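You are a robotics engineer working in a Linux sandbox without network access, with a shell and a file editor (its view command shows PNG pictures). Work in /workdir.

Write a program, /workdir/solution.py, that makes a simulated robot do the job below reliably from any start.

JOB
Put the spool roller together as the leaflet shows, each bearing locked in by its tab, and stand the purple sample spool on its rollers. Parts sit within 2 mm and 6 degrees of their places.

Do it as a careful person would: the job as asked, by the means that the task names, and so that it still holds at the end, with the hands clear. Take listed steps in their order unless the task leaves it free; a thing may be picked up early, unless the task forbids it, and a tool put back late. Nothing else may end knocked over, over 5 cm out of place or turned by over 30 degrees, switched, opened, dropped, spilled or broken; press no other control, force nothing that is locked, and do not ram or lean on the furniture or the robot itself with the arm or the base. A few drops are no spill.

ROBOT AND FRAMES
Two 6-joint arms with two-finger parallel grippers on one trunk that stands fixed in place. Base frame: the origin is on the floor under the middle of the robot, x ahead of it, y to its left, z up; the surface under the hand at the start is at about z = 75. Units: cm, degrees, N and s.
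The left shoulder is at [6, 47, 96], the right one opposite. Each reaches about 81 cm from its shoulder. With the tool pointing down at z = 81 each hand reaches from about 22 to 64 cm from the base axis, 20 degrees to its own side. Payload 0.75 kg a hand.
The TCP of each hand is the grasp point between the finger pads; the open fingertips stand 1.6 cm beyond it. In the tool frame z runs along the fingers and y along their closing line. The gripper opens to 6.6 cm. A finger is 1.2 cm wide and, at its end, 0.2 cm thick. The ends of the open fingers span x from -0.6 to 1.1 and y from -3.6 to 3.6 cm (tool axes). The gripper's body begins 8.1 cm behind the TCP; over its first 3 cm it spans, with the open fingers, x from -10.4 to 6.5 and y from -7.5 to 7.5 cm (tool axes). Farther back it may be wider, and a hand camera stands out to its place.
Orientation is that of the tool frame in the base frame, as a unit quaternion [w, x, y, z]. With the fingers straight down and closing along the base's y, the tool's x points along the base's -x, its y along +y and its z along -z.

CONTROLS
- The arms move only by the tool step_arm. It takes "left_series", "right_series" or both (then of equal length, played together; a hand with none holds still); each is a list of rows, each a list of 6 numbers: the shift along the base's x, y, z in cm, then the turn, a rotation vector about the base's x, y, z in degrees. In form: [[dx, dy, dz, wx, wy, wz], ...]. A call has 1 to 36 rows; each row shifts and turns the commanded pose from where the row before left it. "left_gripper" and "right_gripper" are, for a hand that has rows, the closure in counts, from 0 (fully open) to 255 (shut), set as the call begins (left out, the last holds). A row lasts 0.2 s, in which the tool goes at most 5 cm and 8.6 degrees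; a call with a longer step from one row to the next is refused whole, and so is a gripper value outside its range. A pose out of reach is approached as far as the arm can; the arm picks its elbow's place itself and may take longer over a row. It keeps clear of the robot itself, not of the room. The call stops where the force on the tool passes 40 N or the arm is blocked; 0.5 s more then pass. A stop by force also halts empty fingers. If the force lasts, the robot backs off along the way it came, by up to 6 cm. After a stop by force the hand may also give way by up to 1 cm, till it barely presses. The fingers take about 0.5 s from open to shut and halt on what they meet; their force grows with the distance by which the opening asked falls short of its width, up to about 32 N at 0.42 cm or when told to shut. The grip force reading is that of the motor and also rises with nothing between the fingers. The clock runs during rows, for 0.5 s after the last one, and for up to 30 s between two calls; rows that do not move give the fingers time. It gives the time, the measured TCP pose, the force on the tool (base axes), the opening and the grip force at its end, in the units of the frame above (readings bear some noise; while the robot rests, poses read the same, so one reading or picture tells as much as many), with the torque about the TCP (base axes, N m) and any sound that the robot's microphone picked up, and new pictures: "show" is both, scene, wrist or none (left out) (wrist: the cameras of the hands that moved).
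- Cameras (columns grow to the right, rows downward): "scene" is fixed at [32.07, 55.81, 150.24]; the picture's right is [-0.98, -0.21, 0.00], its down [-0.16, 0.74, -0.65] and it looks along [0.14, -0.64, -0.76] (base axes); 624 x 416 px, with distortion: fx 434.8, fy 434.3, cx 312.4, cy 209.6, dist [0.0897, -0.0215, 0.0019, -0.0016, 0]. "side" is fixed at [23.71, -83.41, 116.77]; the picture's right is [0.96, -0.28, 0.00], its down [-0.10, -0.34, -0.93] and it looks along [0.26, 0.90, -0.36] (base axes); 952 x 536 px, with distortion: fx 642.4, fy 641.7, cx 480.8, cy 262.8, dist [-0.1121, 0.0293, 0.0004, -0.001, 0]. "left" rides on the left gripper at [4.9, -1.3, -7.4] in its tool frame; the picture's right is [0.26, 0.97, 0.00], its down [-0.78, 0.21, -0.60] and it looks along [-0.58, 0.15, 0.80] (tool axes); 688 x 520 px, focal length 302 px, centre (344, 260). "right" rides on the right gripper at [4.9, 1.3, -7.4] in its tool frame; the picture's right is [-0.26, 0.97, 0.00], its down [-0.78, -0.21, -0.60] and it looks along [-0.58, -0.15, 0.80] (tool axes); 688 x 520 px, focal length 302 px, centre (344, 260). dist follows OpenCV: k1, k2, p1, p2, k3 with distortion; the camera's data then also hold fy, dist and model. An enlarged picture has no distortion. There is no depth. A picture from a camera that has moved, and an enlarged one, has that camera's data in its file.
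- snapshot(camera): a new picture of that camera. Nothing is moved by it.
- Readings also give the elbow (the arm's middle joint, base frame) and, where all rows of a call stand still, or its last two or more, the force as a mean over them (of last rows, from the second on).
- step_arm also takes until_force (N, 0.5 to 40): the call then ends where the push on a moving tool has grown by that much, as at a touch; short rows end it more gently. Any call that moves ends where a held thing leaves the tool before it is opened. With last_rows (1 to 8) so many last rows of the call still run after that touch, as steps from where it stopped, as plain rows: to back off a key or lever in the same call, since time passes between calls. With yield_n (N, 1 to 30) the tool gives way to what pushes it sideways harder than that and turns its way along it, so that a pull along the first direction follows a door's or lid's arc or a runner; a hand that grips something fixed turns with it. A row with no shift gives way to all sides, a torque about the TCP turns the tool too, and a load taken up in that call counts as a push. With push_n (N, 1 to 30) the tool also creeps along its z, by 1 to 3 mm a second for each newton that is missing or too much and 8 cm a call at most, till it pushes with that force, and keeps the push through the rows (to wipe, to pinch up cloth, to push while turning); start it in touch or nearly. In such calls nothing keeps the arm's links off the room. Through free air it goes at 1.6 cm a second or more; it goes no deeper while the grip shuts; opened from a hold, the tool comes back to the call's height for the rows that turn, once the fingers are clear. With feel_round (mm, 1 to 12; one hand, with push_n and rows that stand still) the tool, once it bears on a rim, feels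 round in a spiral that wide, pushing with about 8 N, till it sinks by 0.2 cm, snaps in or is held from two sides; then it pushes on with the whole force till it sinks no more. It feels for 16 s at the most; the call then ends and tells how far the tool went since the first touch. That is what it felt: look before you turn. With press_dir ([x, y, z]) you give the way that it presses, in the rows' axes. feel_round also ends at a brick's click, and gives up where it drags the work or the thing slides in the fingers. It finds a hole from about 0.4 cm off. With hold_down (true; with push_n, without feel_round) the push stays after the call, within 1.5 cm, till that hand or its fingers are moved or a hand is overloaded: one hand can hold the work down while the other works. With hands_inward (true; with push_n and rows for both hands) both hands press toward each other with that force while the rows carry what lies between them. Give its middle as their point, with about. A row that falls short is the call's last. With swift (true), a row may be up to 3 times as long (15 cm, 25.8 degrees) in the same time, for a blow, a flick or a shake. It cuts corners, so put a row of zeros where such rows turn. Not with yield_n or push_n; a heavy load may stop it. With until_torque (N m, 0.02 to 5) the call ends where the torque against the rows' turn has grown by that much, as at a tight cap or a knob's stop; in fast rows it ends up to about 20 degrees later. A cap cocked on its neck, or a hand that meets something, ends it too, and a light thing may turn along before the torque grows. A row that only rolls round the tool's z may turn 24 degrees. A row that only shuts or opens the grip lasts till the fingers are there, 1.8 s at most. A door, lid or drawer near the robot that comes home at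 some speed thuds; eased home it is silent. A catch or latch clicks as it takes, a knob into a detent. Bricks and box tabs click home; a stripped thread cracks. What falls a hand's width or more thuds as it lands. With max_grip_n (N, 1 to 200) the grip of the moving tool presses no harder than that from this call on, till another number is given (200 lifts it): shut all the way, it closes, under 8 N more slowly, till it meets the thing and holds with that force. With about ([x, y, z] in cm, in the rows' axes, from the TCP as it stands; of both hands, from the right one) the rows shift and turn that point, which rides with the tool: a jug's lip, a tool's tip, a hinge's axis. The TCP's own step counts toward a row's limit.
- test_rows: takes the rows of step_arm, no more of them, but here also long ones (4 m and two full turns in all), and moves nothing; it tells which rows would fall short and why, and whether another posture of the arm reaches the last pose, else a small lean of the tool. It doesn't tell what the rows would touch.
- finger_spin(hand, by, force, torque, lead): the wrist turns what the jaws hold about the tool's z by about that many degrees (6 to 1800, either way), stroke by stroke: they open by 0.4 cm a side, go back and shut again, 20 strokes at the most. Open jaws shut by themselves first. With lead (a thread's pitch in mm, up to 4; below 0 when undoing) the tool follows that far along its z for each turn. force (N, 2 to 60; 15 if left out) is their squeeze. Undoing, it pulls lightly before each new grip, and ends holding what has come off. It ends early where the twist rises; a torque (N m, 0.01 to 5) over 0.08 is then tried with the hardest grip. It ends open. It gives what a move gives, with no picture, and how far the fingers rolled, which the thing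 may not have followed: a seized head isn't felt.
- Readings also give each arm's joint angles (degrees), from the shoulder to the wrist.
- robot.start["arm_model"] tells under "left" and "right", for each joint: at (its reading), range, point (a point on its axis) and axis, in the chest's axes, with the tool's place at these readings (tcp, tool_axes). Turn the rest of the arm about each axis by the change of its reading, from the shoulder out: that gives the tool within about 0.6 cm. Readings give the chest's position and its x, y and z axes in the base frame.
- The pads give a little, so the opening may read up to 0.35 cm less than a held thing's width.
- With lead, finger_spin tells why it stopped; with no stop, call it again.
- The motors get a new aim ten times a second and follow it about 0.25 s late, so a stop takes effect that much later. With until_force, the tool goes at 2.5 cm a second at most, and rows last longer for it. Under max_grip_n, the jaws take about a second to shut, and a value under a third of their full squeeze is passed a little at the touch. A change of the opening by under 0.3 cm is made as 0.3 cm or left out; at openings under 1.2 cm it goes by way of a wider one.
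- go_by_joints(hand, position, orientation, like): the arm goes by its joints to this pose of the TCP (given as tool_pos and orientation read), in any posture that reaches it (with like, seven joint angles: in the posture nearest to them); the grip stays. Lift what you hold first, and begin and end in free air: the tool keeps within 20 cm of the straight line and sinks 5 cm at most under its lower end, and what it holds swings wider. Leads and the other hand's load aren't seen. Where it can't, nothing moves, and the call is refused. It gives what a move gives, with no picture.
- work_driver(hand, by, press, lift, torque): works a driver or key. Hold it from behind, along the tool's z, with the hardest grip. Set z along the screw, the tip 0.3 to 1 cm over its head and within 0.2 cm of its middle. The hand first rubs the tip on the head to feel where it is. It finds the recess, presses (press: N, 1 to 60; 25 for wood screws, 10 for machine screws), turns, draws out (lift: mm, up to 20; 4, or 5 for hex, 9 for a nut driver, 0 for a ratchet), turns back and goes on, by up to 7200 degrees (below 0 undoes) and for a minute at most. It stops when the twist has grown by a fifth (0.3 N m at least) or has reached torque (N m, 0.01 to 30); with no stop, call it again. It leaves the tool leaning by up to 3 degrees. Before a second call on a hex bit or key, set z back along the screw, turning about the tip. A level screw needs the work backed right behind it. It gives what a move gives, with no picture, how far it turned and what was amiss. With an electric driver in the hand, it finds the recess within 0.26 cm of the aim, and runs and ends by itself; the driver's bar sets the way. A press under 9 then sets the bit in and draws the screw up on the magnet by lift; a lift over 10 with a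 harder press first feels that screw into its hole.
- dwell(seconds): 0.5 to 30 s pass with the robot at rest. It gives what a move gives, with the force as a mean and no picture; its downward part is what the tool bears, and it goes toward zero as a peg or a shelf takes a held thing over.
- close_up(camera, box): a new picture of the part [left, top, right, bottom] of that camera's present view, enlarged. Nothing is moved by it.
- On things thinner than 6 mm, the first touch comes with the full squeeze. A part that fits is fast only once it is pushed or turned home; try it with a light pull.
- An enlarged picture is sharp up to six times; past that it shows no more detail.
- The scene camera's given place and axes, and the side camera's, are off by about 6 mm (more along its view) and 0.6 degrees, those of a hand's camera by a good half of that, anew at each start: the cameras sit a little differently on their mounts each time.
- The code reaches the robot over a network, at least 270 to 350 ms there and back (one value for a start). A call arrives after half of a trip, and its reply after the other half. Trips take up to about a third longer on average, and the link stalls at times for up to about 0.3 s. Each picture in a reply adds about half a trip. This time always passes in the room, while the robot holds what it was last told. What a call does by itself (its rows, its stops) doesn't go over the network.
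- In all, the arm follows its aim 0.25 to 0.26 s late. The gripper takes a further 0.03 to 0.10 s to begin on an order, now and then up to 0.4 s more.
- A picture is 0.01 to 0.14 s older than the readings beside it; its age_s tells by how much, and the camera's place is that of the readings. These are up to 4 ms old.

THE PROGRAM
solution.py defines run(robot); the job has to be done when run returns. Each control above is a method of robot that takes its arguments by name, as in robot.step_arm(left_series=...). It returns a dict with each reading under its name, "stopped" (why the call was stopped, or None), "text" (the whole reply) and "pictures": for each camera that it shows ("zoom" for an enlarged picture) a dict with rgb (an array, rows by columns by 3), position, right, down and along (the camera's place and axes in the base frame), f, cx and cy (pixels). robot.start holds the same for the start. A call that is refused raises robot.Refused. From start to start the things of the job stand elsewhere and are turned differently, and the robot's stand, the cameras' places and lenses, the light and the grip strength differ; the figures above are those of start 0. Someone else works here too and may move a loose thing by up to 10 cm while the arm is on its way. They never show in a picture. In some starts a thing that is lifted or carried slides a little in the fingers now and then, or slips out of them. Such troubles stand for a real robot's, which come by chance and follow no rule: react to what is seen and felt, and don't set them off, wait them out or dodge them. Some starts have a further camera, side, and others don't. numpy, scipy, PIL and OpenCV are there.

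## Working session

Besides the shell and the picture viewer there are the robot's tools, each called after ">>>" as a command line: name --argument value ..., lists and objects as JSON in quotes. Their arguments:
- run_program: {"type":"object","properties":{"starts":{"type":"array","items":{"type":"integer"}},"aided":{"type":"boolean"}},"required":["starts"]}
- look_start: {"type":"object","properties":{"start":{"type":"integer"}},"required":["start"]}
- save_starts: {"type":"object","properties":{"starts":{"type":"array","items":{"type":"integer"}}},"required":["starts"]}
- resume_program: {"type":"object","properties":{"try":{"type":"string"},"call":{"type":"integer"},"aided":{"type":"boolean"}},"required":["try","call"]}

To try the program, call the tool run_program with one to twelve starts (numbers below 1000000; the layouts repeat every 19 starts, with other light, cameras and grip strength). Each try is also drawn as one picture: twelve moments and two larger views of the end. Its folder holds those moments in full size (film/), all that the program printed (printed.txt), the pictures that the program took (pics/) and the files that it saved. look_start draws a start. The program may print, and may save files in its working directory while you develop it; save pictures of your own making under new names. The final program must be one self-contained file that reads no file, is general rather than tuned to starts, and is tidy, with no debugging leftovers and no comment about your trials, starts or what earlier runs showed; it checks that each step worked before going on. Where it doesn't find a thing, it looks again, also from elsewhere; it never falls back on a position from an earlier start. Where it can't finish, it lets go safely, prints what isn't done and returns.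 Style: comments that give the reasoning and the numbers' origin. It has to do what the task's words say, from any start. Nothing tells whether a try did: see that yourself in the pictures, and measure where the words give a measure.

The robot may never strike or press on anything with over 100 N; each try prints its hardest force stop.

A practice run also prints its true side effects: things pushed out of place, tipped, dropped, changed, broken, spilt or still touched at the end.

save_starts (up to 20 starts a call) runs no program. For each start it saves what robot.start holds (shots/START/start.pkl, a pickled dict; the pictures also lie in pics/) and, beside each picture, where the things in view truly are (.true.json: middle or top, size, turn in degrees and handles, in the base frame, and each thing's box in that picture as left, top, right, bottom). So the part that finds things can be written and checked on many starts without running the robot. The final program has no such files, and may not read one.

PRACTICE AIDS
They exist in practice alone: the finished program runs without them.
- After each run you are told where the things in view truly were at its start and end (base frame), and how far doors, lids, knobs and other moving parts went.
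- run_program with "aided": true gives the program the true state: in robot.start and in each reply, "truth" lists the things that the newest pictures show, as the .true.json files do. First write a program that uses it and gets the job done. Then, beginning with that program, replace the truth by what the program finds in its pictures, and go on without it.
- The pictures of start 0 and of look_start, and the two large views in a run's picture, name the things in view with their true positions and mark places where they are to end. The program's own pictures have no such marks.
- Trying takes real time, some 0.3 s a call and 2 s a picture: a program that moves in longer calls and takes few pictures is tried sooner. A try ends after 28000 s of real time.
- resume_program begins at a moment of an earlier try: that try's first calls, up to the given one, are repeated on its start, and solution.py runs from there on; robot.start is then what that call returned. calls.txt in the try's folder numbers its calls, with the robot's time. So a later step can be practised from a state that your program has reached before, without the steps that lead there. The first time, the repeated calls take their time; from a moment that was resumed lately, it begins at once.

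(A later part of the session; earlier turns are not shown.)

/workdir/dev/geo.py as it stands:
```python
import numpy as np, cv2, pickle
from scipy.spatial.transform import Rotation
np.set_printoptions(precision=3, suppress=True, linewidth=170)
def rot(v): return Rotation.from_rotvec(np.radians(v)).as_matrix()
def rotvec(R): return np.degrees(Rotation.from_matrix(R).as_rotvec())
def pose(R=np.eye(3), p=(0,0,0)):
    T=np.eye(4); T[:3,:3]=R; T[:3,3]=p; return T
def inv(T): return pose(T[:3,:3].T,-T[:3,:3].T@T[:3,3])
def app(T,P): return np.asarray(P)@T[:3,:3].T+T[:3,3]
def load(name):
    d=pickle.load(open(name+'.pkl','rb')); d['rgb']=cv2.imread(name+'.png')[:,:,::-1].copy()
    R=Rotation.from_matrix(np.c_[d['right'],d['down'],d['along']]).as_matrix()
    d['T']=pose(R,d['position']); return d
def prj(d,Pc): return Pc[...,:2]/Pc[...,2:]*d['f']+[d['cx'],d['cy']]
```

```bash
mkdir -p /workdir/dev/src; cd /workdir/dev/src
cat > 10_geo.py <<'EOF'
"""Put the spool roller together as the leaflet shows and stand the sample spool on it."""
import functools
import itertools
import math

import cv2
import numpy as np
from scipy.ndimage import gaussian_filter1d
from scipy.spatial import ConvexHull

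UP = np.array([0.0, 0.0, 1.0])
RAD = math.pi / 180


def rot(vector):
    """The rotation matrix of a rotation vector in degrees."""
    return cv2.Rodrigues(np.asarray(vector, float) * RAD)[0]


def rotvec(R):
    return cv2.Rodrigues(np.ascontiguousarray(R))[0].ravel() / RAD


def pose(turn=(0, 0, 0), at=(0, 0, 0)):
    """A 4 x 4 pose from a rotation (matrix or vector) and a place."""
    T = np.eye(4)
    T[:3, :3] = turn if np.ndim(turn) == 2 else rot(turn)
    T[:3, 3] = at
    return T


def inv(T):
    return pose(T[:3, :3].T, -T[:3, :3].T @ T[:3, 3])


def carry(T, points):
    return np.asarray(points) @ T[:3, :3].T + T[:3, 3]


def nudge(T, step):
    """T shifted by step[:3] and turned in place by step[3:], both along the outer axes."""
    return pose(rot(step[3:]) @ T[:3, :3], T[:3, 3] + step[:3])


def shifted(T, by):
    return pose(T[:3, :3], T[:3, 3] + by)


def apart(T, T0):
    """The nudge that takes T0 to T."""
    return np.concatenate([T[:3, 3] - T0[:3, 3], rotvec(T[:3, :3] @ T0[:3, :3].T)])


def unit(v):
    return v / (np.linalg.norm(v, axis=-1, keepdims=True) + 1e-12)


def norm(v):
    return float(np.linalg.norm(v))


def angle(a, b):
    return math.acos(np.clip(unit(a) @ unit(b), -1, 1)) / RAD


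def spread(sigmas, T=None, pivot=None):
    """The covariance of a nudge of T, from deviations along and about the axes of pivot."""
    cov = np.diag(np.square(sigmas, dtype=float))
    if T is None:
        return cov
    pivot = T if pivot is None else pivot
    A = np.kron(np.eye(2), pivot[:3, :3])
    A[:3, 3:] = np.cross(pivot[:3, :3].T, T[:3, 3] - pivot[:3, 3]).T * RAD
    return A @ cov @ A.T


EOF
cat > 20_shapes.py <<'EOF'
AXES = {'x': (1, 2, 0), 'y': (2, 0, 1), 'z': (0, 1, 2)}


def lift(axis, flat, height):
    """Points in space from points in the plane across an axis."""
    points = np.zeros((len(flat), 3))
    a, b, c = AXES[axis]
    points[:, a], points[:, b], points[:, c] = flat[:, 0], flat[:, 1], height
    return points


def polygon(centre, radius, corners):
    turn = (np.arange(corners) + 0.5) * 2 * np.pi / corners
    return np.c_[np.cos(turn), np.sin(turn)] * radius + centre


def hull(points):
    """The planes (normal, distance) of the convex body round these points."""
    return np.unique(np.round(ConvexHull(points).equations * [1, 1, 1, -1], 6) + 0.0, axis=0)


def drum(axis, centre, radius, start, end):
    flat = polygon(centre, radius, 48 if radius > 3 else 24)
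    return hull(np.vstack([lift(axis, flat, start), lift(axis, flat, end)]))


class Shape:
    """A body of convex pieces, each less an optional convex cut, with points along its edges."""

    def __init__(self, spacing):
        self.spacing = spacing
        self.pieces, self.drums, self.lines = [], [], []

    def line(self, a, b, drawn=False):
        a, b = np.array(a, float), np.array(b, float)
        n = max(1, round(norm(b - a) / self.spacing))
        self.lines.append((a + np.outer((np.arange(n) + 0.5) / n, b - a),
                           np.tile(unit(b - a), (n, 1)), np.full(n, drawn)))

    def circle(self, axis, centre, radius, height, drawn=False):
        rim = polygon(0, 1, max(12, round(2 * np.pi * radius / self.spacing)))
        self.lines.append((lift(axis, rim * radius + centre, height),
                           lift(axis, rim[:, ::-1] * [-1, 1], 0), np.full(len(rim), drawn)))

    def loft(self, bottom, top, cut=None, edges=True):
        self.pieces.append((hull(np.vstack([bottom, top])), cut))
        for i in range(len(top) if edges else 0):
            self.line(bottom[i - 1], bottom[i])
            self.line(top[i - 1], top[i])
            self.line(bottom[i], top[i])

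    def prism(self, axis, corners, start, end, **options):
        corners = np.array(corners, float)
        self.loft(lift(axis, corners, start), lift(axis, corners, end), **options)

    def box(self, x0, x1, y0, y1, z0, z1, **options):
        self.prism('z', [(x0, y0), (x1, y0), (x1, y1), (x0, y1)], z0, z1, **options)

    def cylinder(self, axis, centre, radius, start, end, cut=None, rims=True):
        self.pieces.append((drum(axis, centre, radius, start, end), cut))
        for height in (start, end) if rims else ():
            self.circle(axis, centre, radius, height)
        n = max(2, round(abs(end - start) / self.spacing))
        self.drums.append((axis, np.array(centre, float), radius,
                           start + (np.arange(n) + 0.5) / n * (end - start)))

    def done(self):
        """Keep the points on real edges: a small ring round those is not half full, nor all."""
        points, tangents, drawn = map(np.concatenate, zip(*self.lines))
        a = unit(np.cross(tangents, np.eye(3)[np.abs(tangents).argmin(1)]))
        ring = polygon(0, 1, 16)
        ring = a[:, None] * ring[:, :1] + np.cross(tangents, a)[:, None] * ring[:, 1:]
        solid = self.distance(points[:, None] + 0.03 * ring) < 1e-6
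        count = solid.sum(1)
        keep = drawn | ((count > 0) & (count <= 6)) | ((count >= 10) & (count <= 14))
        first = np.unique(np.round(points / 0.02).astype(int), axis=0, return_index=True)[1]
        keep &= np.isin(np.arange(len(points)), first)
        self.points, self.tangents = points[keep], tangents[keep]
        self.outward = unit((ring * ~solid[..., None]).sum(1)[keep])
        self.centre = (self.points.min(0) + self.points.max(0)) / 2
        self.radius = np.linalg.norm(self.points - self.centre, axis=1).max()
        return self

    def distance(self, points):
        """How far points lie outside the body; too little off corners, which errs safe."""
        nearest = np.full(points.shape[:-1], np.inf)
        for planes, cut in self.pieces:
            d = (points @ planes[:, :3].T - planes[:, 3]).max(-1)
            if cut is not None:
                d = np.maximum(d, -(points @ cut[:, :3].T - cut[:, 3]).max(-1))
            nearest = np.minimum(nearest, d)
        return nearest

    def edges(self, eye):
        """Points, tangents and outward ways of all edges, with the round sides seen from eye."""
        found = [(self.points, self.tangents, self.outward)]
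        for axis, centre, radius, heights in self.drums:
            x, y = eye[list(AXES[axis][:2])] - centre
            for side in (-1, 1):
                turn = math.atan2(y, x) + side * math.acos(radius / max(radius, math.hypot(x, y)))
                way = np.tile([math.cos(turn), math.sin(turn)], (len(heights), 1))
                found.append((lift(axis, centre + radius * way, heights),
                              lift(axis, 0 * way, 1), lift(axis, way, 0)))
        return map(np.concatenate, zip(*found))

    def hides(self, eye, points):
        """Which of the sight lines from eye to points pass through the body."""
        rays = (points - eye).astype(np.float32)
        along = np.clip(rays @ (self.centre - eye) / (rays * rays).sum(1), 0, 1)
        near = np.linalg.norm(eye + along[:, None] * rays - self.centre, axis=1) < self.radius + 0.3
        hidden = np.zeros(len(points), bool)

        def span(planes, rays):
            slope = planes[:, :3].astype(np.float32) @ rays.T + np.float32(1e-12)
            t = (planes[:, 3] - planes[:, :3] @ eye).astype(np.float32)[:, None] / slope
            return np.where(slope < 0, t, 0).max(0), np.where(slope > 0, t, 1).min(0).clip(max=1)

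        for planes, cut in self.pieces:
            left = np.flatnonzero(near & ~hidden)
            if not len(left):
                break
            enter, leave = span(planes, rays[left])
            hit = enter < leave
            if cut is not None and hit.any():
                cut_enter, cut_leave = span(cut, rays[left[hit]])
                hit[hit] = (cut_enter > enter[hit]) | (cut_leave < leave[hit])
            hidden[left[hit]] = True
        return hidden


SEAT_X, SEAT_Z = 3.0, 3.4
SLOT_Y, BASE_TOP = 3.65, 1.4
HOLE_X = -5.7


def frame_shape():
    """Origin under the middle of the plate; x along it, y toward the housings, z up."""
    s = Shape(0.25)
    t = 0.567
    s.box(-5.2, 5.2, -t, t, 0, 1.4)
    for m in (-1, 1):
        c, seat = m * SEAT_X, (SEAT_Z, m * SEAT_X)
        pocket = drum('y', seat, 1.12, t - 0.72, 3)
        for k, end in ((m, m * 5.2), (-m, 0)):
            s.prism('y', [(1.4, end), (5, end), (5, c + k * 0.587), (4.8, c + k * 0.417),
                          (1.4, c + k * 0.417)], -t, t, cut=pocket)
            s.box(c + k * 1.525, c + k * 1.9, t, 1.189, 2.8, 4.98)
            s.box(c + k * 1.213, c + k * 1.525, 0.93, 1.189, 2.8, 4.98)
            s.line((c + k * 0.934, t, 2.8), (c + k * 0.934, 1.937, 2.8))
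        s.box(c - 0.417, c + 0.417, -t, t, 1.4, 2.98, cut=pocket)
        s.box(c - 1.9, c + 1.9, t, 1.937, 1.9, 2.8, cut=drum('y', seat, 1.11, t - 0.01, 3))
        for radius, y in ((1.12, t), (1.12, t - 0.72), (1.11, 1.937)):
            s.circle('y', seat, radius, y)
    return s.done()


def tab_shape():
    """Origin under the middle of the blade; x along its width, z up to the rounded head."""
    s = Shape(0.15)
    s.box(-1.5, 1.5, -0.15, 0.15, 0, 2.4)
    r = 0.1
    low, high = np.array([-1.1, -0.6, 2.4]) + r, np.array([1.1, 0.6, 3.6]) - r
    for axis, (a, b, c) in AXES.items():
        grown = np.eye(3)[c] * r
        s.box(*np.c_[low - grown, high + grown].ravel(), edges=False)
        for centre in itertools.product((low[a], high[a]), (low[b], high[b])):
            s.cylinder(axis, centre, r, low[c], high[c], rims=False)
    return s.done()


def bearing_shape():
    """A 608 bearing about the y axis, with the rims of its red seal."""
    s = Shape(0.15)
    s.cylinder('y', (0, 0), 1.1, -0.35, 0.35, cut=drum('y', (0, 0), 0.4, -1, 1))
    for y, radius in itertools.product((-0.35, 0.35), (0.4, 0.6, 0.925)):
        s.circle('y', (0, 0), radius, y, drawn=True)
    return s.done()


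def roller_shape():
    """Body, flanges and stubs about the y axis."""
    s = Shape(0.2)
    s.cylinder('y', (0, 0), 0.9, -2.7, 2.7)
    for m in (-1, 1):
        s.cylinder('y', (0, 0), 1.3, m * 2.7, m * 3.0)
        s.cylinder('y', (0, 0), 0.39, m * 3.0, m * 4.15)
    return s.done()


def guide_shape():
    """Origin under the post; the ring's axis lies along x."""
    s = Shape(0.15)
    s.box(-0.5, 0.5, -0.62, 0.62, 0, 2.9)
    s.cylinder('x', (0, 3.6), 1.0, -0.5, 0.5, cut=drum('x', (0, 3.6), 0.45, -1, 1))
    for x in (-0.5, 0.5):
        s.circle('x', (0, 3.6), 0.45, x)
    return s.done()


def base_shape():
    """Origin under the middle; the slots run along x, and the square hole lies at -x."""
    s = Shape(0.3)
    s.box(-6.6, 6.6, -6.5, 6.5, 0, 0.4, edges=False)
    for m in (-1, 1):
        for y0, y1 in ((0.65, 3.03), (4.27, 6.5)):
            s.box(-6.6, 6.6, m * y0, m * y1, 0, BASE_TOP, edges=False)
        for k in (-1, 1):
            s.box(k * 5.22, k * 6.6, m * 3.03, m * 4.27, 0, BASE_TOP, edges=False)
            s.line((k * 5.22, m * 3.03, BASE_TOP), (k * 5.22, m * 4.27, BASE_TOP))
            s.line((-5.22, m * (SLOT_Y + k * 0.62), BASE_TOP), (5.22, m * (SLOT_Y + k * 0.62), BASE_TOP))
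        s.box(m * 6.6, HOLE_X + m * 0.55, -0.65, 0.65, 0, BASE_TOP, edges=False)
        s.line((HOLE_X - 0.55, m * 0.65, BASE_TOP), (HOLE_X + 0.55, m * 0.65, BASE_TOP))
        s.line((HOLE_X + m * 0.55, -0.65, BASE_TOP), (HOLE_X + m * 0.55, 0.65, BASE_TOP))
        for z in (0, BASE_TOP):
            s.line((m * 6.6, -5.9, z), (m * 6.6, 5.9, z), drawn=True)
            s.line((-6, m * 6.5, z), (6, m * 6.5, z), drawn=True)
    return s.done()


def spool_shape():
    """Flanges and wound filament about the y axis."""
    s = Shape(0.5)
    hub = drum('y', (0, 0), 2.7, -4, 4)
    s.cylinder('y', (0, 0), 5.7, -2.21, 2.21, cut=hub)
    for m in (-1, 1):
        s.cylinder('y', (0, 0), 6.6, m * 2.21, m * 2.5, cut=hub)
        s.circle('y', (0, 0), 2.7, m * 2.5)
    return s.done()


def holder_shape(half_x, half_y, wall, height):
    """A low wall round the place of a part on a tray."""
    s = Shape(0.25)
    for m in (-1, 1):
        s.box(-half_x - wall, half_x + wall, m * half_y, m * (half_y + wall), 0, height)
        s.box(m * half_x, m * (half_x + wall), -half_y, half_y, 0, height)
    return s.done()


def finger_shape(side):
    """One finger in the tool's axes with the gripper shut; its tip touches first."""
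    s = Shape(0.15)
    tip = [(0.85, 0, 1.6), (-0.145, 0, 1.6), (-0.145, 0.155, 1.6), (0.85, 0.155, 1.6)]
    middle = [(1.64, 0.4, -2.5), (-1.65, 0.4, -2.5), (-1.65, 2.0, -2.5), (1.64, 2.0, -2.5)]
    root = [(3.1, 0.9, -8.1), (-3.1, 0.9, -8.1), (-3.1, 4.2, -8.1), (3.1, 4.2, -8.1)]
    tip, middle, root = (np.array(c) * [1, side, 1] for c in (tip, middle, root))
    s.loft(tip, middle, edges=False)
    s.loft(middle, root, edges=False)
    for i in range(4):
        s.line(tip[i - 1], tip[i], drawn=True)
        s.line(tip[i], middle[i], drawn=True)
    return s.done()


FINGERS = {side: finger_shape(side) for side in (-1, 1)}

EOF
cat > 30_arm.py <<'EOF'
UPPER_ARM, FOREARM, HAND = 30.594, 30.0, 20.0
ELBOW_BEND = 11.31
DOWN = np.diag([-1.0, 1.0, -1.0])
OPEN = 6.6
STIFFNESS = np.array([43, 265, 227, 78, 37, 10.4]) * 100 * RAD
DEAD_BAND = np.array([0.2, 0.6, 0.35, 0.1, 0.1, 0.1])


class Stopped(Exception):
    """A move ended early."""


class Arm:
    """One arm, moved in true poses: its readings are corrected by what its camera has seen."""

    def __init__(self, robot, name):
        self.robot, self.name = robot, name
        self.side = 1 if name == 'left' else -1
        self.shoulder = np.array([6.0, 47.0 * self.side, 96.0])
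        self.signs = np.array([-self.side, 1, 1, -self.side, 1, -self.side])
        self.read(robot.start)
        self.aim = self.q.copy()
        self.sag = np.zeros(6)
        self.held = None
        self.drawn_mount = inv(self.read_pose) @ camera_pose(robot.start['pictures'][name])
        self.set_errors(np.zeros(18))

    def set_errors(self, errors):
        """Offsets of the six joints, of the arm's foot (a nudge) and of the camera on its mount."""
        self.errors = errors
        self.foot = nudge(pose(at=self.shoulder), errors[6:12]) @ pose(at=-self.shoulder)
        self.mount = nudge(self.drawn_mount, errors[12:])

    def links(self, q):
        """The tool's pose by the drawing, with each joint's axis and a point on it."""
        a = q * self.signs
        turned = rot((0, 0, a[0]))
        forearm = turned @ rot((0, a[1] + a[2], 0))
        rolled = forearm @ rot((0, 0, a[3]))
        R = rolled @ rot((0, a[4], 0)) @ rot((0, 0, a[5]))
        elbow = self.shoulder + UPPER_ARM * (turned @ rot((0, a[1] + ELBOW_BEND, 0)))[:, 2]
        wrist = elbow + FOREARM * forearm[:, 2]
        axes = np.array([UP, turned[:, 1], turned[:, 1], forearm[:, 2], rolled[:, 1], R[:, 2]])
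        points = np.array([self.shoulder, self.shoulder, elbow, wrist, wrist, wrist])
        return pose(R, wrist + HAND * R[:, 2]), axes * self.signs[:, None], points

    def solve(self, T):
        """The joint angles (elbow up) of a pose by the drawing; the arm stretches out if too far."""
        x, y, z = T[:3, 3] - HAND * T[:3, 2] - self.shoulder
        cos = (x * x + y * y + z * z - UPPER_ARM ** 2 - FOREARM ** 2) / (2 * UPPER_ARM * FOREARM)
        bend = math.acos(min(1.0, max(-1.0, cos)))
        heading = math.atan2(y, x)
        rise = math.atan2(math.hypot(x, y), z) - math.atan2(
            FOREARM * math.sin(bend), UPPER_ARM + FOREARM * math.cos(bend))
        M = (rot((0, 0, heading / RAD)) @ rot((0, (rise + bend) / RAD, 0))).T @ T[:3, :3]
        q = np.array([heading, rise, bend, math.atan2(M[1, 2], M[0, 2]),
                      math.acos(min(1.0, max(-1.0, M[2, 2]))), math.atan2(M[2, 1], -M[2, 0])])
        return q / RAD * self.signs + [0, -ELBOW_BEND, ELBOW_BEND, 0, 0, 0]

    def tool_at(self, q):
        return self.foot @ self.links(q + self.errors[:6])[0]

    def joints_for(self, T):
        return self.solve(inv(self.foot) @ T) - self.errors[:6]

    def room(self, T):
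        """By how many degrees the joints keep inside their working ranges at this pose."""
        q = self.joints_for(T)
        return min(np.min(q - [-60, -60, 30, -110, 18, -168]), np.min([130, 67, 160, 110, 121, 168] - q))

    @property
    def tool(self):
        return self.tool_at(self.q)

    def read(self, reply):
        w, *v = reply[self.name + '_orientation']
        turn = unit(np.array(v)) * 2 * math.atan2(norm(v), w) / RAD
        self.read_pose = pose(turn, reply[self.name + '_tool_pos'])
        self.q = self.solve(self.read_pose)
        self.gap = reply[self.name + '_finger_gap']
        self.force = np.array(reply[self.name + '_contact_force'])
        self.reply = reply

    def play(self, aims, gap=None, **options):
        """Send these joint aims, a row each."""
        poses = [self.links(q)[0] for q in [self.aim] + list(aims)]
        rows = [apart(b, a).tolist() for a, b in zip(poses, poses[1:])]
        if gap is not None:
            options[self.name + '_gripper'] = round(255 * (1 - min(gap, OPEN) / OPEN))
        for i in range(0, len(rows), 36):
            self.read(self.robot.step_arm(**{self.name + '_series': rows[i:i + 36]}, **options))
            if self.reply['stopped']:
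                self.take_aim()
                raise Stopped(self.reply['stopped'])
        self.aim = np.array(aims[-1])

    def take_aim(self):
        """Give the arm its own pose as its aim, so that the aim is known again."""
        aim = self.q.copy()
        self.read(self.robot.go_by_joints(hand=self.name, position=list(self.reply[self.name + '_tool_pos']),
                                          orientation=list(self.reply[self.name + '_orientation'])))
        self.aim = aim

    def follow(self, path, speed=2.5, rest=2, **options):
        """Move through joint angles in free air, at most speed cm a row, and learn the sag."""
        aims, before, last = [], self.q, self.aim
        for q in path:
            way = np.clip((q - before) / 0.1, -1, 1)
            goal = q + self.sag + DEAD_BAND * way
            step = apart(self.links(goal)[0], self.links(last)[0])
            n = math.ceil(max(norm(step[:3]) / speed, np.abs(goal - last).max() / (2.4 * speed),
                              norm(step[3:]) / 6.5, 1e-6))
            aims += [last + (goal - last) * (i + 1) / n for i in range(n)]
            start, before, last = before, q, goal
        self.play(aims + [last] * rest, **options)
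        slack = self.aim - self.q - self.sag
        moved = np.abs(self.q - start) > 0.12
        expected = np.where(moved, DEAD_BAND * np.sign(self.q - start), np.clip(slack, -DEAD_BAND, DEAD_BAND))
        self.sag += (slack - expected) * (1.0 if norm(self.q - start) > 5 else 0.6)

    def line(self, T, start=None):
        """Joint angles along the straight way to T."""
        start = self.tool if start is None else start
        step = apart(T, start)
        n = math.ceil(max(norm(step[:3]) / 2.0, norm(step[3:]) / 5, 1e-6))
        return [self.joints_for(nudge(start, step * (i + 1) / n)) for i in range(n)]

    def move(self, T, **options):
        self.follow(self.line(T), **options)

    def settle(self, T, within=0.04, point=(0, 0, 1), tries=8):
        """Correct until a point of the tool is that near to where it would be at T."""
        for _ in range(tries):
            miss = (carry(self.tool, point) - carry(T, point)) * [1, 1, 0.4]
            if norm(miss) < within:
                break
            self.follow([self.joints_for(T)], rest=1)

    def grip(self, gap, rows=3, **options):
        self.play([self.aim] * rows, gap=gap, **options)

    def fingers(self, T=None, gap=None):
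        """The fingers as (shape, pose), with the tool at T."""
        T, gap = self.tool if T is None else T, self.gap if gap is None else gap
        return [(shape, T @ pose(at=(0, side * gap / 2, 0))) for side, shape in FINGERS.items()]


EOF
cat > 40_vision.py <<'EOF'
def camera_pose(raw):
    return pose(rotvec(np.array([raw['right'], raw['down'], raw['along']], float).T), raw['position'])


class Picture:
    """A hand camera's picture, with the camera's true pose and the fingers in front of it."""

    def __init__(self, raw, camera, fingers):
        self.rgb, self.f, self.centre = raw['rgb'], raw['f'], np.array([raw['cx'], raw['cy']])
        self.camera, self.fingers = camera, fingers
        self.size = np.array(self.rgb.shape[1::-1])
        # The root evens out the contrast of edges on dark and on bright things.
        self.image = np.sqrt(self.rgb.astype(np.float32) + 4)

    def project(self, points):
        p = carry(inv(self.camera), points)
        return p[..., :2] / np.maximum(p[..., 2:], 0.1) * self.f + self.centre

    def rays(self, pixels):
        flat = (np.asarray(pixels) - self.centre) / self.f
        return np.concatenate([flat, np.ones(flat.shape[:-1] + (1,))], -1) @ self.camera[:3, :3].T

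    def on_level(self, pixels, z):
        rays = self.rays(pixels)
        return self.camera[:3, 3] + rays * (z - self.camera[2, 3]) / np.minimum(rays[..., 2:], -1e-3)

    def scale(self, point):
        """Pixels a centimetre at that place."""
        return self.f / max(1.0, (point - self.camera[:3, 3]) @ self.camera[:3, 2])

    def hidden(self, points, others):
        hidden = np.zeros(len(points), bool)
        for shape, T in others:
            back = inv(T)
            hidden |= shape.hides(carry(back, self.camera[:3, 3]), carry(back, points))
        return hidden

    def outline(self, shape, T, others=()):
        """The edge points in view, their pixels and the edges' normals in the picture."""
        points, tangents, outward = shape.edges(carry(inv(T), self.camera[:3, 3]))
        outside, ahead, points = (carry(T, p) for p in (points + 0.03 * outward, points + 1e-3 * tangents, points))
        pixels = self.project(points)
        along = self.project(ahead) - pixels
        # An edge that points at the camera has no direction to speak of.
        seen = np.linalg.norm(along, axis=1) > 0.25e-3 * self.scale(carry(T, shape.centre))
        seen &= (pixels > 3).all(1) & (pixels < self.size - 4).all(1)
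        seen[seen] = ~self.hidden(outside[seen], [(shape, T), *others])
        return points[seen], pixels[seen], unit(along[seen])[:, ::-1] * [-1, 1]

    def steps(self, pixels, normals, reach):
        """Places and strengths of the colour steps along each normal, within reach pixels."""
        offsets = np.arange(-reach, reach + 1.0)
        lines = pixels[:, None] + offsets[:, None] * normals[:, None] - 0.5
        along = (normals[:, ::-1] * [1, -1])[:, None]
        profile = sum(cv2.remap(self.image, (lines + k * along).astype(np.float32), None, cv2.INTER_LINEAR,
                                borderMode=cv2.BORDER_REPLICATE) for k in (-1.7, 0, 1.7)) / 3
        slope = np.linalg.norm(gaussian_filter1d(profile, 1.0, axis=1, order=1, mode='nearest'), axis=2)
        left, middle, right = slope[:, :-2], slope[:, 1:-1], slope[:, 2:]
        exact = 0.5 * (left - right) / np.minimum(left - 2 * middle + right, -1e-6)
        peak = (middle > left) & (middle >= right) & (middle > 0.07)
        return offsets[1:-1] + np.clip(exact, -0.5, 0.5), np.minimum(middle, 0.8) * peak

    def fit(self, shape, T, cov, others=(), start=None, reach=10.0):
        """Lay the shape's edges on the picture's, with T and cov as what is known beforehand.

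        Gives the pose, what the picture tells of it (an information matrix) and the share of
        the edge points that lie on an edge.
        """
        known, prior = T, np.linalg.inv(cov)
        T = T if start is None else start
        info, share = np.zeros((6, 6)), 0.0
        for width in np.geomspace(reach, 1.2, 2 + round(2.5 * math.log(reach))):
            points, pixels, normals = self.outline(shape, T, others)
            if len(points) < 12:
                return T, np.zeros((6, 6)), 0.0
            p = carry(inv(self.camera), points)
            pull = np.c_[normals, -(normals * p[:, :2]).sum(1) / p[:, 2]] * self.f / p[:, 2:]
            pull = pull @ self.camera[:3, :3].T
            J = np.c_[pull, np.cross(points - T[:3, 3], pull) * RAD]
            places, strengths = self.steps(pixels, normals, int(2.5 * width) + 3)
            off, step, rows = apart(T, known), np.zeros(6), np.arange(len(J))
            for _ in range(5):
                weights = strengths * np.exp(-0.5 * ((places - (J @ step)[:, None]) / width) ** 2)
                best = weights.argmax(1)
                weight, place = weights[rows, best] / width ** 2, places[rows, best]
                info = J.T @ (J * weight[:, None])
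                step = np.linalg.solve(info + prior, J.T @ (weight * place) - prior @ off)
            T = nudge(T, step)
            share = np.mean((np.abs(place - J @ step) < 1.5) & (strengths[rows, best] > 0.1))
        return T, info, share


def blurred(info, cov):
    """What is left of an information matrix once an error of covariance cov is added."""
    return info - info @ np.linalg.solve(info + np.linalg.inv(cov), info)


EOF
cat > ../build.sh <<'EOF'
#!/bin/sh
# usage: build.sh [dev tail files]
cd /workdir/dev; cat src/*.py > lib.py; cat lib.py "$@" > ../solution.py
EOF
chmod +x ../build.sh; cd ..; cat src/*.py > lib.py; cat > dbg.py <<'EOF'
import pickle, time
np.set_printoptions(precision=2, suppress=True, linewidth=170)
def draw(pic,items,others=(),im=None,col=(0,255,0)):
    if im is None: im=np.uint8((pic.rgb[:,:,::-1]/255.)**.75*255).copy()
    for shape,T in items:
        P,u,n=pic.outline(shape,T,others)
        for p,m in zip(u-0.5,n):
            t=np.array([m[1],-m[0]])*1.2
            cv2.line(im,tuple(np.int32((p-t)*16)),tuple(np.int32((p+t)*16)),col,1,cv2.LINE_AA,4)
    return im
EOF
cat > t1.py <<'EOF'
import time; t=time.time()
exec(open('lib.py').read()); exec(open('dbg.py').read())
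import geo
F=frame_shape(); S=[tab_shape(),bearing_shape(),roller_shape(),guide_shape(),base_shape(),spool_shape()]; print(time.time()-t,[len(s.points) for s in [F]+S])
out=pickle.load(open('cal.pkl','rb')); H=holder_shape(5.25,.6,.3,.8); ims=[]
for (run,h),(W,L) in list(out.items())[1:2]:
    for i,l in enumerate(L):
        d=geo.load(f'../runs/{run}/{h}{i}z'); pic=Picture(d,W@inv(l[0]),[]); t=time.time()
        T,info,sh=pic.fit(F,W,spread([1,1,1,3,3,3]),[(H,W)],start=nudge(W,np.array([.1,.1,0,0,0,1])))
        print(i,apart(T,W),round(sh,2),np.sqrt(np.diag(np.linalg.inv(info))),round(time.time()-t,2))
        if i in(3,8,13,15): ims.append(draw(pic,[(F,T),(H,T)],[(H,T),(F,T)]))
cv2.imwrite('/tmp/m.png',np.vstack([np.hstack(ims[:2]),np.hstack(ims[2:])]))
EOF
python3 t1.py
```

```text
0.5656678676605225 [906, 152, 254, 268, 210, 488, 544]
0 [ 0.016  0.002  0.021  0.072 -0.153 -0.026] 0.94 [0.016 0.009 0.027 0.118 0.151 0.045] 0.03
1 [ 0.003  0.     0.013  0.033 -0.028  0.003] 0.93 [0.012 0.009 0.028 0.129 0.155 0.051] 0.03
2 [-0.002  0.002 -0.006 -0.009  0.01   0.005] 0.95 [0.017 0.019 0.023 0.154 0.104 0.077] 0.03
3 [-0.001 -0.004 -0.002 -0.069  0.002  0.003] 0.93 [0.008 0.013 0.018 0.158 0.101 0.066] 0.03
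4 [ 0.    -0.011  0.004 -0.081 -0.003  0.01 ] 0.95 [0.009 0.017 0.017 0.197 0.121 0.106] 0.03
5 [ 0.002  0.003  0.001  0.043 -0.031 -0.034] 0.98 [0.009 0.013 0.016 0.171 0.122 0.089] 0.03
6 [-0.004 -0.006  0.007 -0.046  0.038  0.006] 0.96 [0.01  0.011 0.018 0.148 0.111 0.062] 0.03
7 [-0.003 -0.004  0.003 -0.033  0.014  0.012] 0.96 [0.021 0.02  0.023 0.161 0.103 0.084] 0.03
8 [-0.014 -0.009  0.005 -0.035  0.02   0.027] 0.96 [0.036 0.023 0.022 0.146 0.077 0.074] 0.03
9 [-0.01  -0.002  0.003 -0.005  0.016  0.01 ] 0.95 [0.041 0.013 0.03  0.119 0.091 0.052] 0.03
10 [ 0.003  0.003 -0.003  0.042 -0.053 -0.021] 0.98 [0.017 0.01  0.028 0.122 0.152 0.042] 0.03
11 [-0.03   0.045  0.047  0.461  0.089 -0.017] 0.95 [0.025 0.012 0.036 0.111 0.133 0.041] 0.03
12 [-0.038  0.075  0.053  0.779  0.289 -0.101] 0.97 [0.012 0.012 0.02  0.128 0.127 0.051] 0.03
13 [-0.014  0.032  0.01   0.301  0.093 -0.033] 0.97 [0.017 0.021 0.022 0.16  0.114 0.078] 0.03
14 [ 0.013  0.123 -0.015  1.554 -0.164 -0.052] 0.95 [0.009 0.011 0.016 0.135 0.137 0.06 ] 0.03
15 [ 0.05   0.323 -0.027  3.941 -0.648  0.224] 0.92 [0.01  0.013 0.018 0.128 0.151 0.107] 0.02
```

View /tmp/m.png

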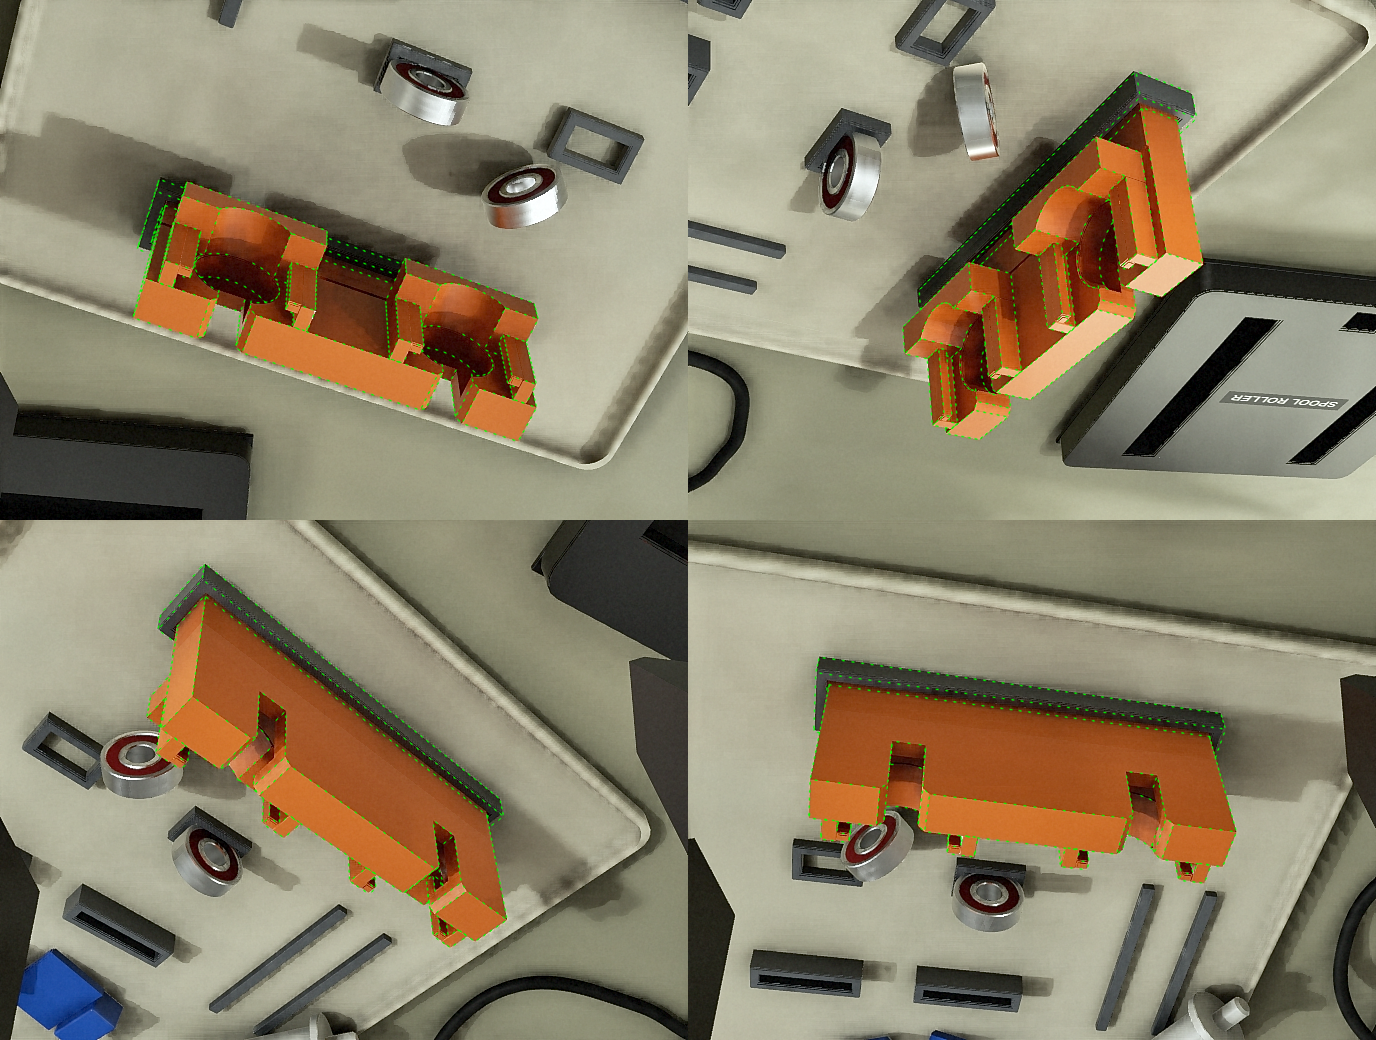

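```bash
cd /workdir/dev/src
python3 - <<'EOF'
import re
s=open('30_arm.py').read()
s=s.replace('''    def solve(self, T):
        """The joint angles (elbow up) of a pose by the drawing; the arm stretches out if too far."""''','''    def solve(self, T, least_bend=0.0):
        """The joint angles (elbow up) of a pose by the drawing; the arm stretches out if too far."""''')
s=s.replace("bend = math.acos(min(1.0, max(-1.0, cos)))","bend = max(least_bend * RAD, math.acos(min(1.0, max(-1.0, cos))))")
s=s.replace("return self.solve(inv(self.foot) @ T) - self.errors[:6]","return self.solve(inv(self.foot) @ T, 15) - self.errors[:6]")
s=s.replace('''        return min(np.min(q - [-60, -60, 30, -110, 18, -168]), np.min([130, 67, 160, 110, 121, 168] - q))
''','''        stretch = norm(T[:3, 3] - HAND * T[:3, 2] - carry(self.foot, self.shoulder))
        return min(np.min(q - [-60, -60, 0, -110, 18, -168]), np.min([130, 67, 160, 110, 121, 168] - q),
                   6 * (59.8 - stretch))
''')
s+='''    def picture(self, point=None, radius=None):
        """A picture of the whole view, or an enlarged one of that radius round a point."""
        if point is None:
            reply = self.robot.snapshot(camera=self.name)
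        else:
            x, y, z = carry(inv(self.tool @ self.mount), point)
            z = max(z, 1.0)
            half = VIEW / 2 * np.clip(radius * FOCAL / z / (VIEW[1] / 2), 1 / 6, 1)
            middle = np.clip(VIEW / 2 + np.array([x, y]) * FOCAL / z, half, VIEW - half)
            reply = self.robot.close_up(camera=self.name, box=[round(v) for v in (*(middle - half), *(middle + half))])
        raw, = reply['pictures'].values()
        # The arm creeps a little between calls; the camera's given place tells how far.
        q = self.solve(camera_pose(raw) @ inv(self.drawn_mount))
        self.q = q
        return Picture(raw, self.tool @ self.mount, self.fingers())


'''
s=s.replace("\n\n\n    def picture","\n\n    def picture")
s=s.replace("OPEN = 6.6\n","OPEN = 6.6\nVIEW, FOCAL = np.array([688, 520]), 302.3\n")
open('30_arm.py','w').write(s)
s=open('40_vision.py').read()
s=s.replace('''

def blurred(''','''
    def search(self, kind, poses, reach, others=(), keep=4):
        """The best few of these poses, each shifted by up to reach cm to where edges and colour agree."""
        shape = kind.shape
        scale = self.scale(carry(poses[0], shape.centre))
        shrink = min(1.0, kind.detail / scale)
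        small = cv2.resize(self.image, None, fx=shrink, fy=shrink, interpolation=cv2.INTER_AREA)
        dx, dy = (cv2.Sobel(small, cv2.CV_32F, a, 1 - a) / 8 for a in (1, 0))
        maps = []
        for turn in np.arange(8) * np.pi / 8:
            across = np.linalg.norm(dx * math.cos(turn) + dy * math.sin(turn), axis=2)
            along = np.linalg.norm(dx * math.sin(turn) - dy * math.cos(turn), axis=2)
            edge = np.clip((across - 1.2 * along) / 0.35, 0, 1)
            maps.append(cv2.blur(cv2.dilate(edge, np.ones((3, 3))), (3, 3)) - 0.5 * cv2.blur(edge, (15, 15)))
        maps.append(cv2.resize(self.colour(kind), small.shape[1::-1], interpolation=cv2.INTER_AREA))
        r = math.ceil(reach * scale * shrink)
        maps = np.pad(np.array(maps, np.float32), ((0, 0), (r, r), (r, r)))
        windows = np.lib.stride_tricks.sliding_window_view(maps, (2 * r + 1, 2 * r + 1), axis=(1, 2))
        limit = np.array(small.shape[1::-1]) - 1
        found = []
        for T in poses:
            _, pixels, normals = self.outline(shape, T, others)
            inside = carry(T, kind.filling)
            inside = self.project(inside[~self.hidden(inside, others)] if others else inside)
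            if len(pixels) < 12 or len(inside) < 3:
                continue
            some = np.linspace(0, len(pixels) - 1, min(len(pixels), 120)).astype(int)
            ways = np.round(np.arctan2(normals[some, 1], normals[some, 0]) / (np.pi / 8)).astype(int) % 8
            (x, y), (u, v) = (np.clip(p * shrink, 0, limit).astype(int).T for p in (pixels[some], inside))
            score = windows[ways, y, x].mean(0) + kind.colour_weight * windows[8, v, u].mean(0)
            shift = (np.array(np.unravel_index(score.argmax(), score.shape)[::-1]) - r) / shrink
            middle = carry(T, shape.centre)
            found.append((score.max(), shifted(T, self.on_level(self.project(middle) + shift, middle[2]) - middle)))
        return [T for _, T in sorted(found, key=lambda f: -f[0])[:keep]]

    def colour(self, kind):
        """Where the picture has the colour of this kind of part, from 0 to 1."""
        if kind.hues:
            hsv = cv2.cvtColor(cv2.blur(self.rgb, (3, 3)), cv2.COLOR_RGB2HSV_FULL)
            hue = (hsv[..., 0] * (360 / 256) + 20) % 360 - 20
            low, high = kind.hues
            return ((hue > low) & (hue < high) & (hsv[..., 1] > 110) & (hsv[..., 2] > 20)).astype(np.float32)
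        smooth = cv2.blur(self.rgb, (5, 5)).astype(np.float32) + 12
        blue = smooth[..., 2] / smooth[..., 1]
        return np.clip((blue - np.median(blue)) / 0.08, 0, 1)


def blurred(''')
open('40_vision.py','w').write(s)
EOF
cat > 50_kinds.py <<'EOF'
TABLE, TRAY_FLOOR = 75.0, 75.4


class Kind:
    """A kind of part: its shape, its colour and the ways in which it can rest on a floor."""

    def __init__(self, name, shape, rests, hues=None, detail=12.0):
        self.name, self.shape, self.hues, self.detail = name, shape, hues, detail
        self.colour_weight = 0.7 if hues else 0.3
        grid = np.random.default_rng(0).uniform(shape.points.min(0), shape.points.max(0), (600, 3))
        self.filling = grid[shape.distance(grid) < 0][:50]
        self.rests = []
        for turn, period in rests:
            points = carry(pose(turn), shape.points)
            self.rests.append((pose(turn, -np.r_[(rot(turn) @ shape.centre)[:2], points[:, 2].min()]), period))

    def poses(self, place, step=12):
        return [pose((0, 0, yaw), place) @ rest for rest, period in self.rests for yaw in np.arange(0, period, step)]


FRAME = Kind('frame', frame_shape(), [((0, 0, 0), 360), ((90, 0, 0), 360), ((-90, 0, 0), 360)], (4, 32), 7)
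ROLLER = Kind('roller', roller_shape(), [((0, 0, 0), 180)], detail=9)
BEARING = Kind('bearing', bearing_shape(), [((0, 0, 0), 180), ((90, 0, 0), 1)], detail=18)
TAB = Kind('tab', tab_shape(), [((0, 0, 0), 180), ((79.3, 0, 0), 360), ((180, 0, 0), 180)], (205, 245))
GUIDE = Kind('guide', guide_shape(), [((0, 0, 0), 180), ((0, 90, 0), 360), ((84, 0, 0), 360)], (100, 155))
SPOOL = Kind('spool', spool_shape(), [((0, 0, 0), 180), ((90, 0, 0), 1)], (255, 305), 5)
BASE = Kind('base', base_shape(), [((0, 0, 0), 360)], detail=6)
FRAME_HOLDER = holder_shape(5.25, 0.6, 0.3, 0.8)


class Thing:
    """A part whose pose T is known with covariance cov."""

    def __init__(self, kind, T, cov):
        self.kind, self.shape, self.T, self.cov = kind, kind.shape, T, cov

    @property
    def centre(self):
        return carry(self.T, self.shape.centre)


EOF
cat > 60_calib.py <<'EOF'
ERROR_SIGMAS = np.array([1.5, 1, 1, 2.5, 2.5, 2, 0.6, 0.6, 1.0, 0.4, 0.4, 0.4, 0.25, 0.25, 0.3, 0.4, 0.4, 0.4])


def swing(axes, points, place):
    """The nudges, as columns, that a degree about each of these axes gives to a thing at place."""
    return np.vstack([np.cross(axes, place - points).T * RAD, np.transpose(axes)])


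class Calibration:
    """Finds both arms' errors from many views of things that stand still (least squares)."""

    def __init__(self, arms):
        self.arms = arms
        self.marks, self.views = [], []

    def add_mark(self, T, floor):
        """A thing that stands upright on a floor of known height."""
        yaw = math.atan2(T[1, 0], T[0, 0]) / RAD
        level = pose((0, 0, yaw), (*T[:2, 3], floor))
        self.marks.append([level, level])
        return len(self.marks) - 1

    def add_view(self, arm, mark, camera, T, info, slack):
        """Note a fit; mark None stands for the arm's own fingers, which belong at its tool."""
        back = np.kron(np.eye(2), camera[:3, :3])
        self.views.append((arm, arm.q.copy(), mark, inv(camera) @ T, back.T @ blurred(info, slack) @ back))

    def solve(self):
        """Gives each view's misfit, in deviations."""
        sigmas = np.r_[ERROR_SIGMAS, ERROR_SIGMAS, [9, 9, 0.03, 0.4, 0.4, 20] * len(self.marks)]
        for _ in range(4):
            off = np.concatenate([arm.errors for arm in self.arms] + [apart(*mark) for mark in self.marks])
            A, b, misfits = np.diag(sigmas ** -2.0), -off / sigmas ** 2, []
            for arm, q, mark, seen, info in self.views:
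                tool, axes, points = arm.links(q + arm.errors[:6])
                tool = arm.foot @ tool
                camera = tool @ arm.mount
                T, J = camera @ seen, np.zeros((6, len(sigmas)))
                mine = J[:, 18 * self.arms.index(arm):]
                mine[:3, 12:15] = tool[:3, :3]
                mine[:, 15:18] = swing(tool[:3, :3].T, camera[:3, 3], T[:3, 3])
                if mark is not None:
                    mine[:, :6] = swing(axes, points, T[:3, 3])
                    mine[:3, 6:9] = np.eye(3)
                    mine[:, 9:12] = swing(np.eye(3), arm.shoulder, T[:3, 3])
                    J[:, 36 + 6 * mark:42 + 6 * mark] = -np.eye(6)
                miss = apart(T, tool if mark is None else self.marks[mark][0])
                turn = np.kron(np.eye(2), camera[:3, :3])
                weight = turn @ info @ turn.T
                misfits.append(math.sqrt(max(0, miss @ weight @ miss) / 6))
                weight = weight / (1 + (misfits[-1] / 2) ** 2)
                A += J.T @ weight @ J
                b -= J.T @ weight @ miss
            step = np.linalg.solve(A, b)
            for i, arm in enumerate(self.arms):
                arm.set_errors(arm.errors + step[18 * i:18 * i + 18])
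            for mark, move in zip(self.marks, step[36:].reshape(-1, 6)):
                mark[0] = nudge(mark[0], move)
        return np.array(misfits)


EOF
cd ..; cat > e5.py <<'EOF'
# ---- survey experiment
def view_pose(arm,target,yaw,pitch,dist):
    R=rot((0,0,yaw))@rot((0,-pitch,0))@DOWN
    eye=arm.mount[:3,3]
    return pose(R,target-R@(eye+unit(np.array([0.3,0,6.0])-eye)*dist))
def go(arm,T): arm.follow([arm.joints_for(T)],speed=3.5,rest=3)
def save(name,pic,arm):
    cv2.imwrite(name+'.png',pic.rgb[:,:,::-1]); pickle.dump(dict(f=pic.f,cx=pic.centre[0],cy=pic.centre[1],camera=pic.camera,q=arm.q,gap=arm.gap,tool=arm.tool,arm=arm.name),open(name+'.pkl','wb'))
def run(robot):
    import os
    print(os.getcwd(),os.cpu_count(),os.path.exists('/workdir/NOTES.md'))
    arms=[Arm(robot,'left'),Arm(robot,'right')]; cal=Calibration(arms); log=[]
    truth=robot.start['truth']; fr=sorted([t for t in truth if t['name']=='side frame'],key=lambda t:-t['centre'][1])
    for arm in arms:
        arm.take_aim(); print(arm.reply['t'],arm.reply['stopped'],arm.q-arm.aim)
    for arm in arms: go(arm,pose(DOWN,(30,40*arm.side,104)))
    marks={}
    for arm,t in zip(arms,fr):
        s=arm.side
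        go(arm,view_pose(arm,np.array([42,s*13,75]),0,0,40)); pic=arm.picture(); save(arm.name+'_first',pic,arm)
        W=pose((0,0,t['yaw']-90),(*t['centre'][:2],75.4))@pose(at=(0,-.67,0)); mark=None; n=0
        out=math.atan2(*(W[:2,3]-arm.shoulder[:2])[::-1])/RAD
        for dy,pitch,dist in ((0,10,24),(-50,0,19),(-100,20,26),(-75,-15,22),(-30,35,24),(20,-10,30),(70,5,22),(120,-10,20),(-140,0,24)):
            for k in (0,8,16,24,-8,-16,-24):
                T=view_pose(arm,carry(W,FRAME.shape.centre),out+s*dy,pitch+k,dist)
                if arm.room(T)>2 and T[2,3]>(84 if s>0 else 86): break
            else: continue
            go(arm,T); log.append((arm.name,arm.aim.copy(),arm.q.copy(),arm.sag.copy())); t0=time.process_time()
            pic=arm.picture(carry(W,FRAME.shape.centre),8 if n<2 else 6.3)
            S=pic.search(FRAME,[nudge(W,np.array([0,0,0,0,0,y])) for y in ((-8,-4,0,4,8) if n<2 else (0,))],3.5 if n<2 else 1.5,keep=1)[0]
            for reach in (10,5):
                S,info,share=pic.fit(FRAME.shape,S,spread([1,1,1,4,4,4]),pic.fingers+[(FRAME_HOLDER,S)],reach=reach)
            if mark is None: mark=cal.add_mark(S,TRAY_FLOOR)
            e=apart(S,W)
            cal.add_view(arm,mark,pic.camera,S,info,spread([.015,.015,.015,.08,.08,.08])); mis=cal.solve(); W=cal.marks[mark][0]; n+=1
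            print(arm.name,dy,k,'share',round(share,2),'pred err',e,'mis',round(mis[-1],1),'cpu',round(time.process_time()-t0,2))
            if n==2:
                for gap in (6.6,3.0,0):
                    arm.grip(gap); p=arm.picture(carry(arm.tool,(0.3,0,0.6)),max(2.4,gap/2*.75+1)); save(f'{arm.name}_fing{gap}',p,arm)
                arm.grip(6.6)
        print(mis,arm.errors,W[:3,3],t['centre']); marks[arm.name]=W
        k=0
        for dy in (-3,12,24):
            for dx in (0,) if dy>0 else (0,10):
                target=W[:3,3]+[dx,s*dy,0]
                best=None
                for yaw in np.array([0,-30,-60,-90])*s:
                    for pitch in (-15,-5,5,15,25,35):
                        T=view_pose(arm,target,yaw,pitch,30)
                        if best is None and arm.room(T)>2: best=T
                if best is None: continue
                go(arm,best); log.append((arm.name,arm.aim.copy(),arm.q.copy(),arm.sag.copy()))
                save(f'{arm.name}_scan{k}',arm.picture(target,11),arm); k+=1
        if s<0: save('right_full',arm.picture(),arm)
        go(arm,pose(DOWN,(30,40*arm.side,104)))
    pickle.dump((log,[a.errors for a in arms],marks,[(v[0].name,)+v[1:] for v in cal.views],[a.drawn_mount for a in arms]),open('log.pkl','wb'))
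    print('t',arm.reply['t'],'cpu',time.process_time())
EOF
./build.sh dbg.py e5.py; python3 -c "
import sys; sys.path.insert(0,'/workdir'); import solution"
```

```text
(no output)
```

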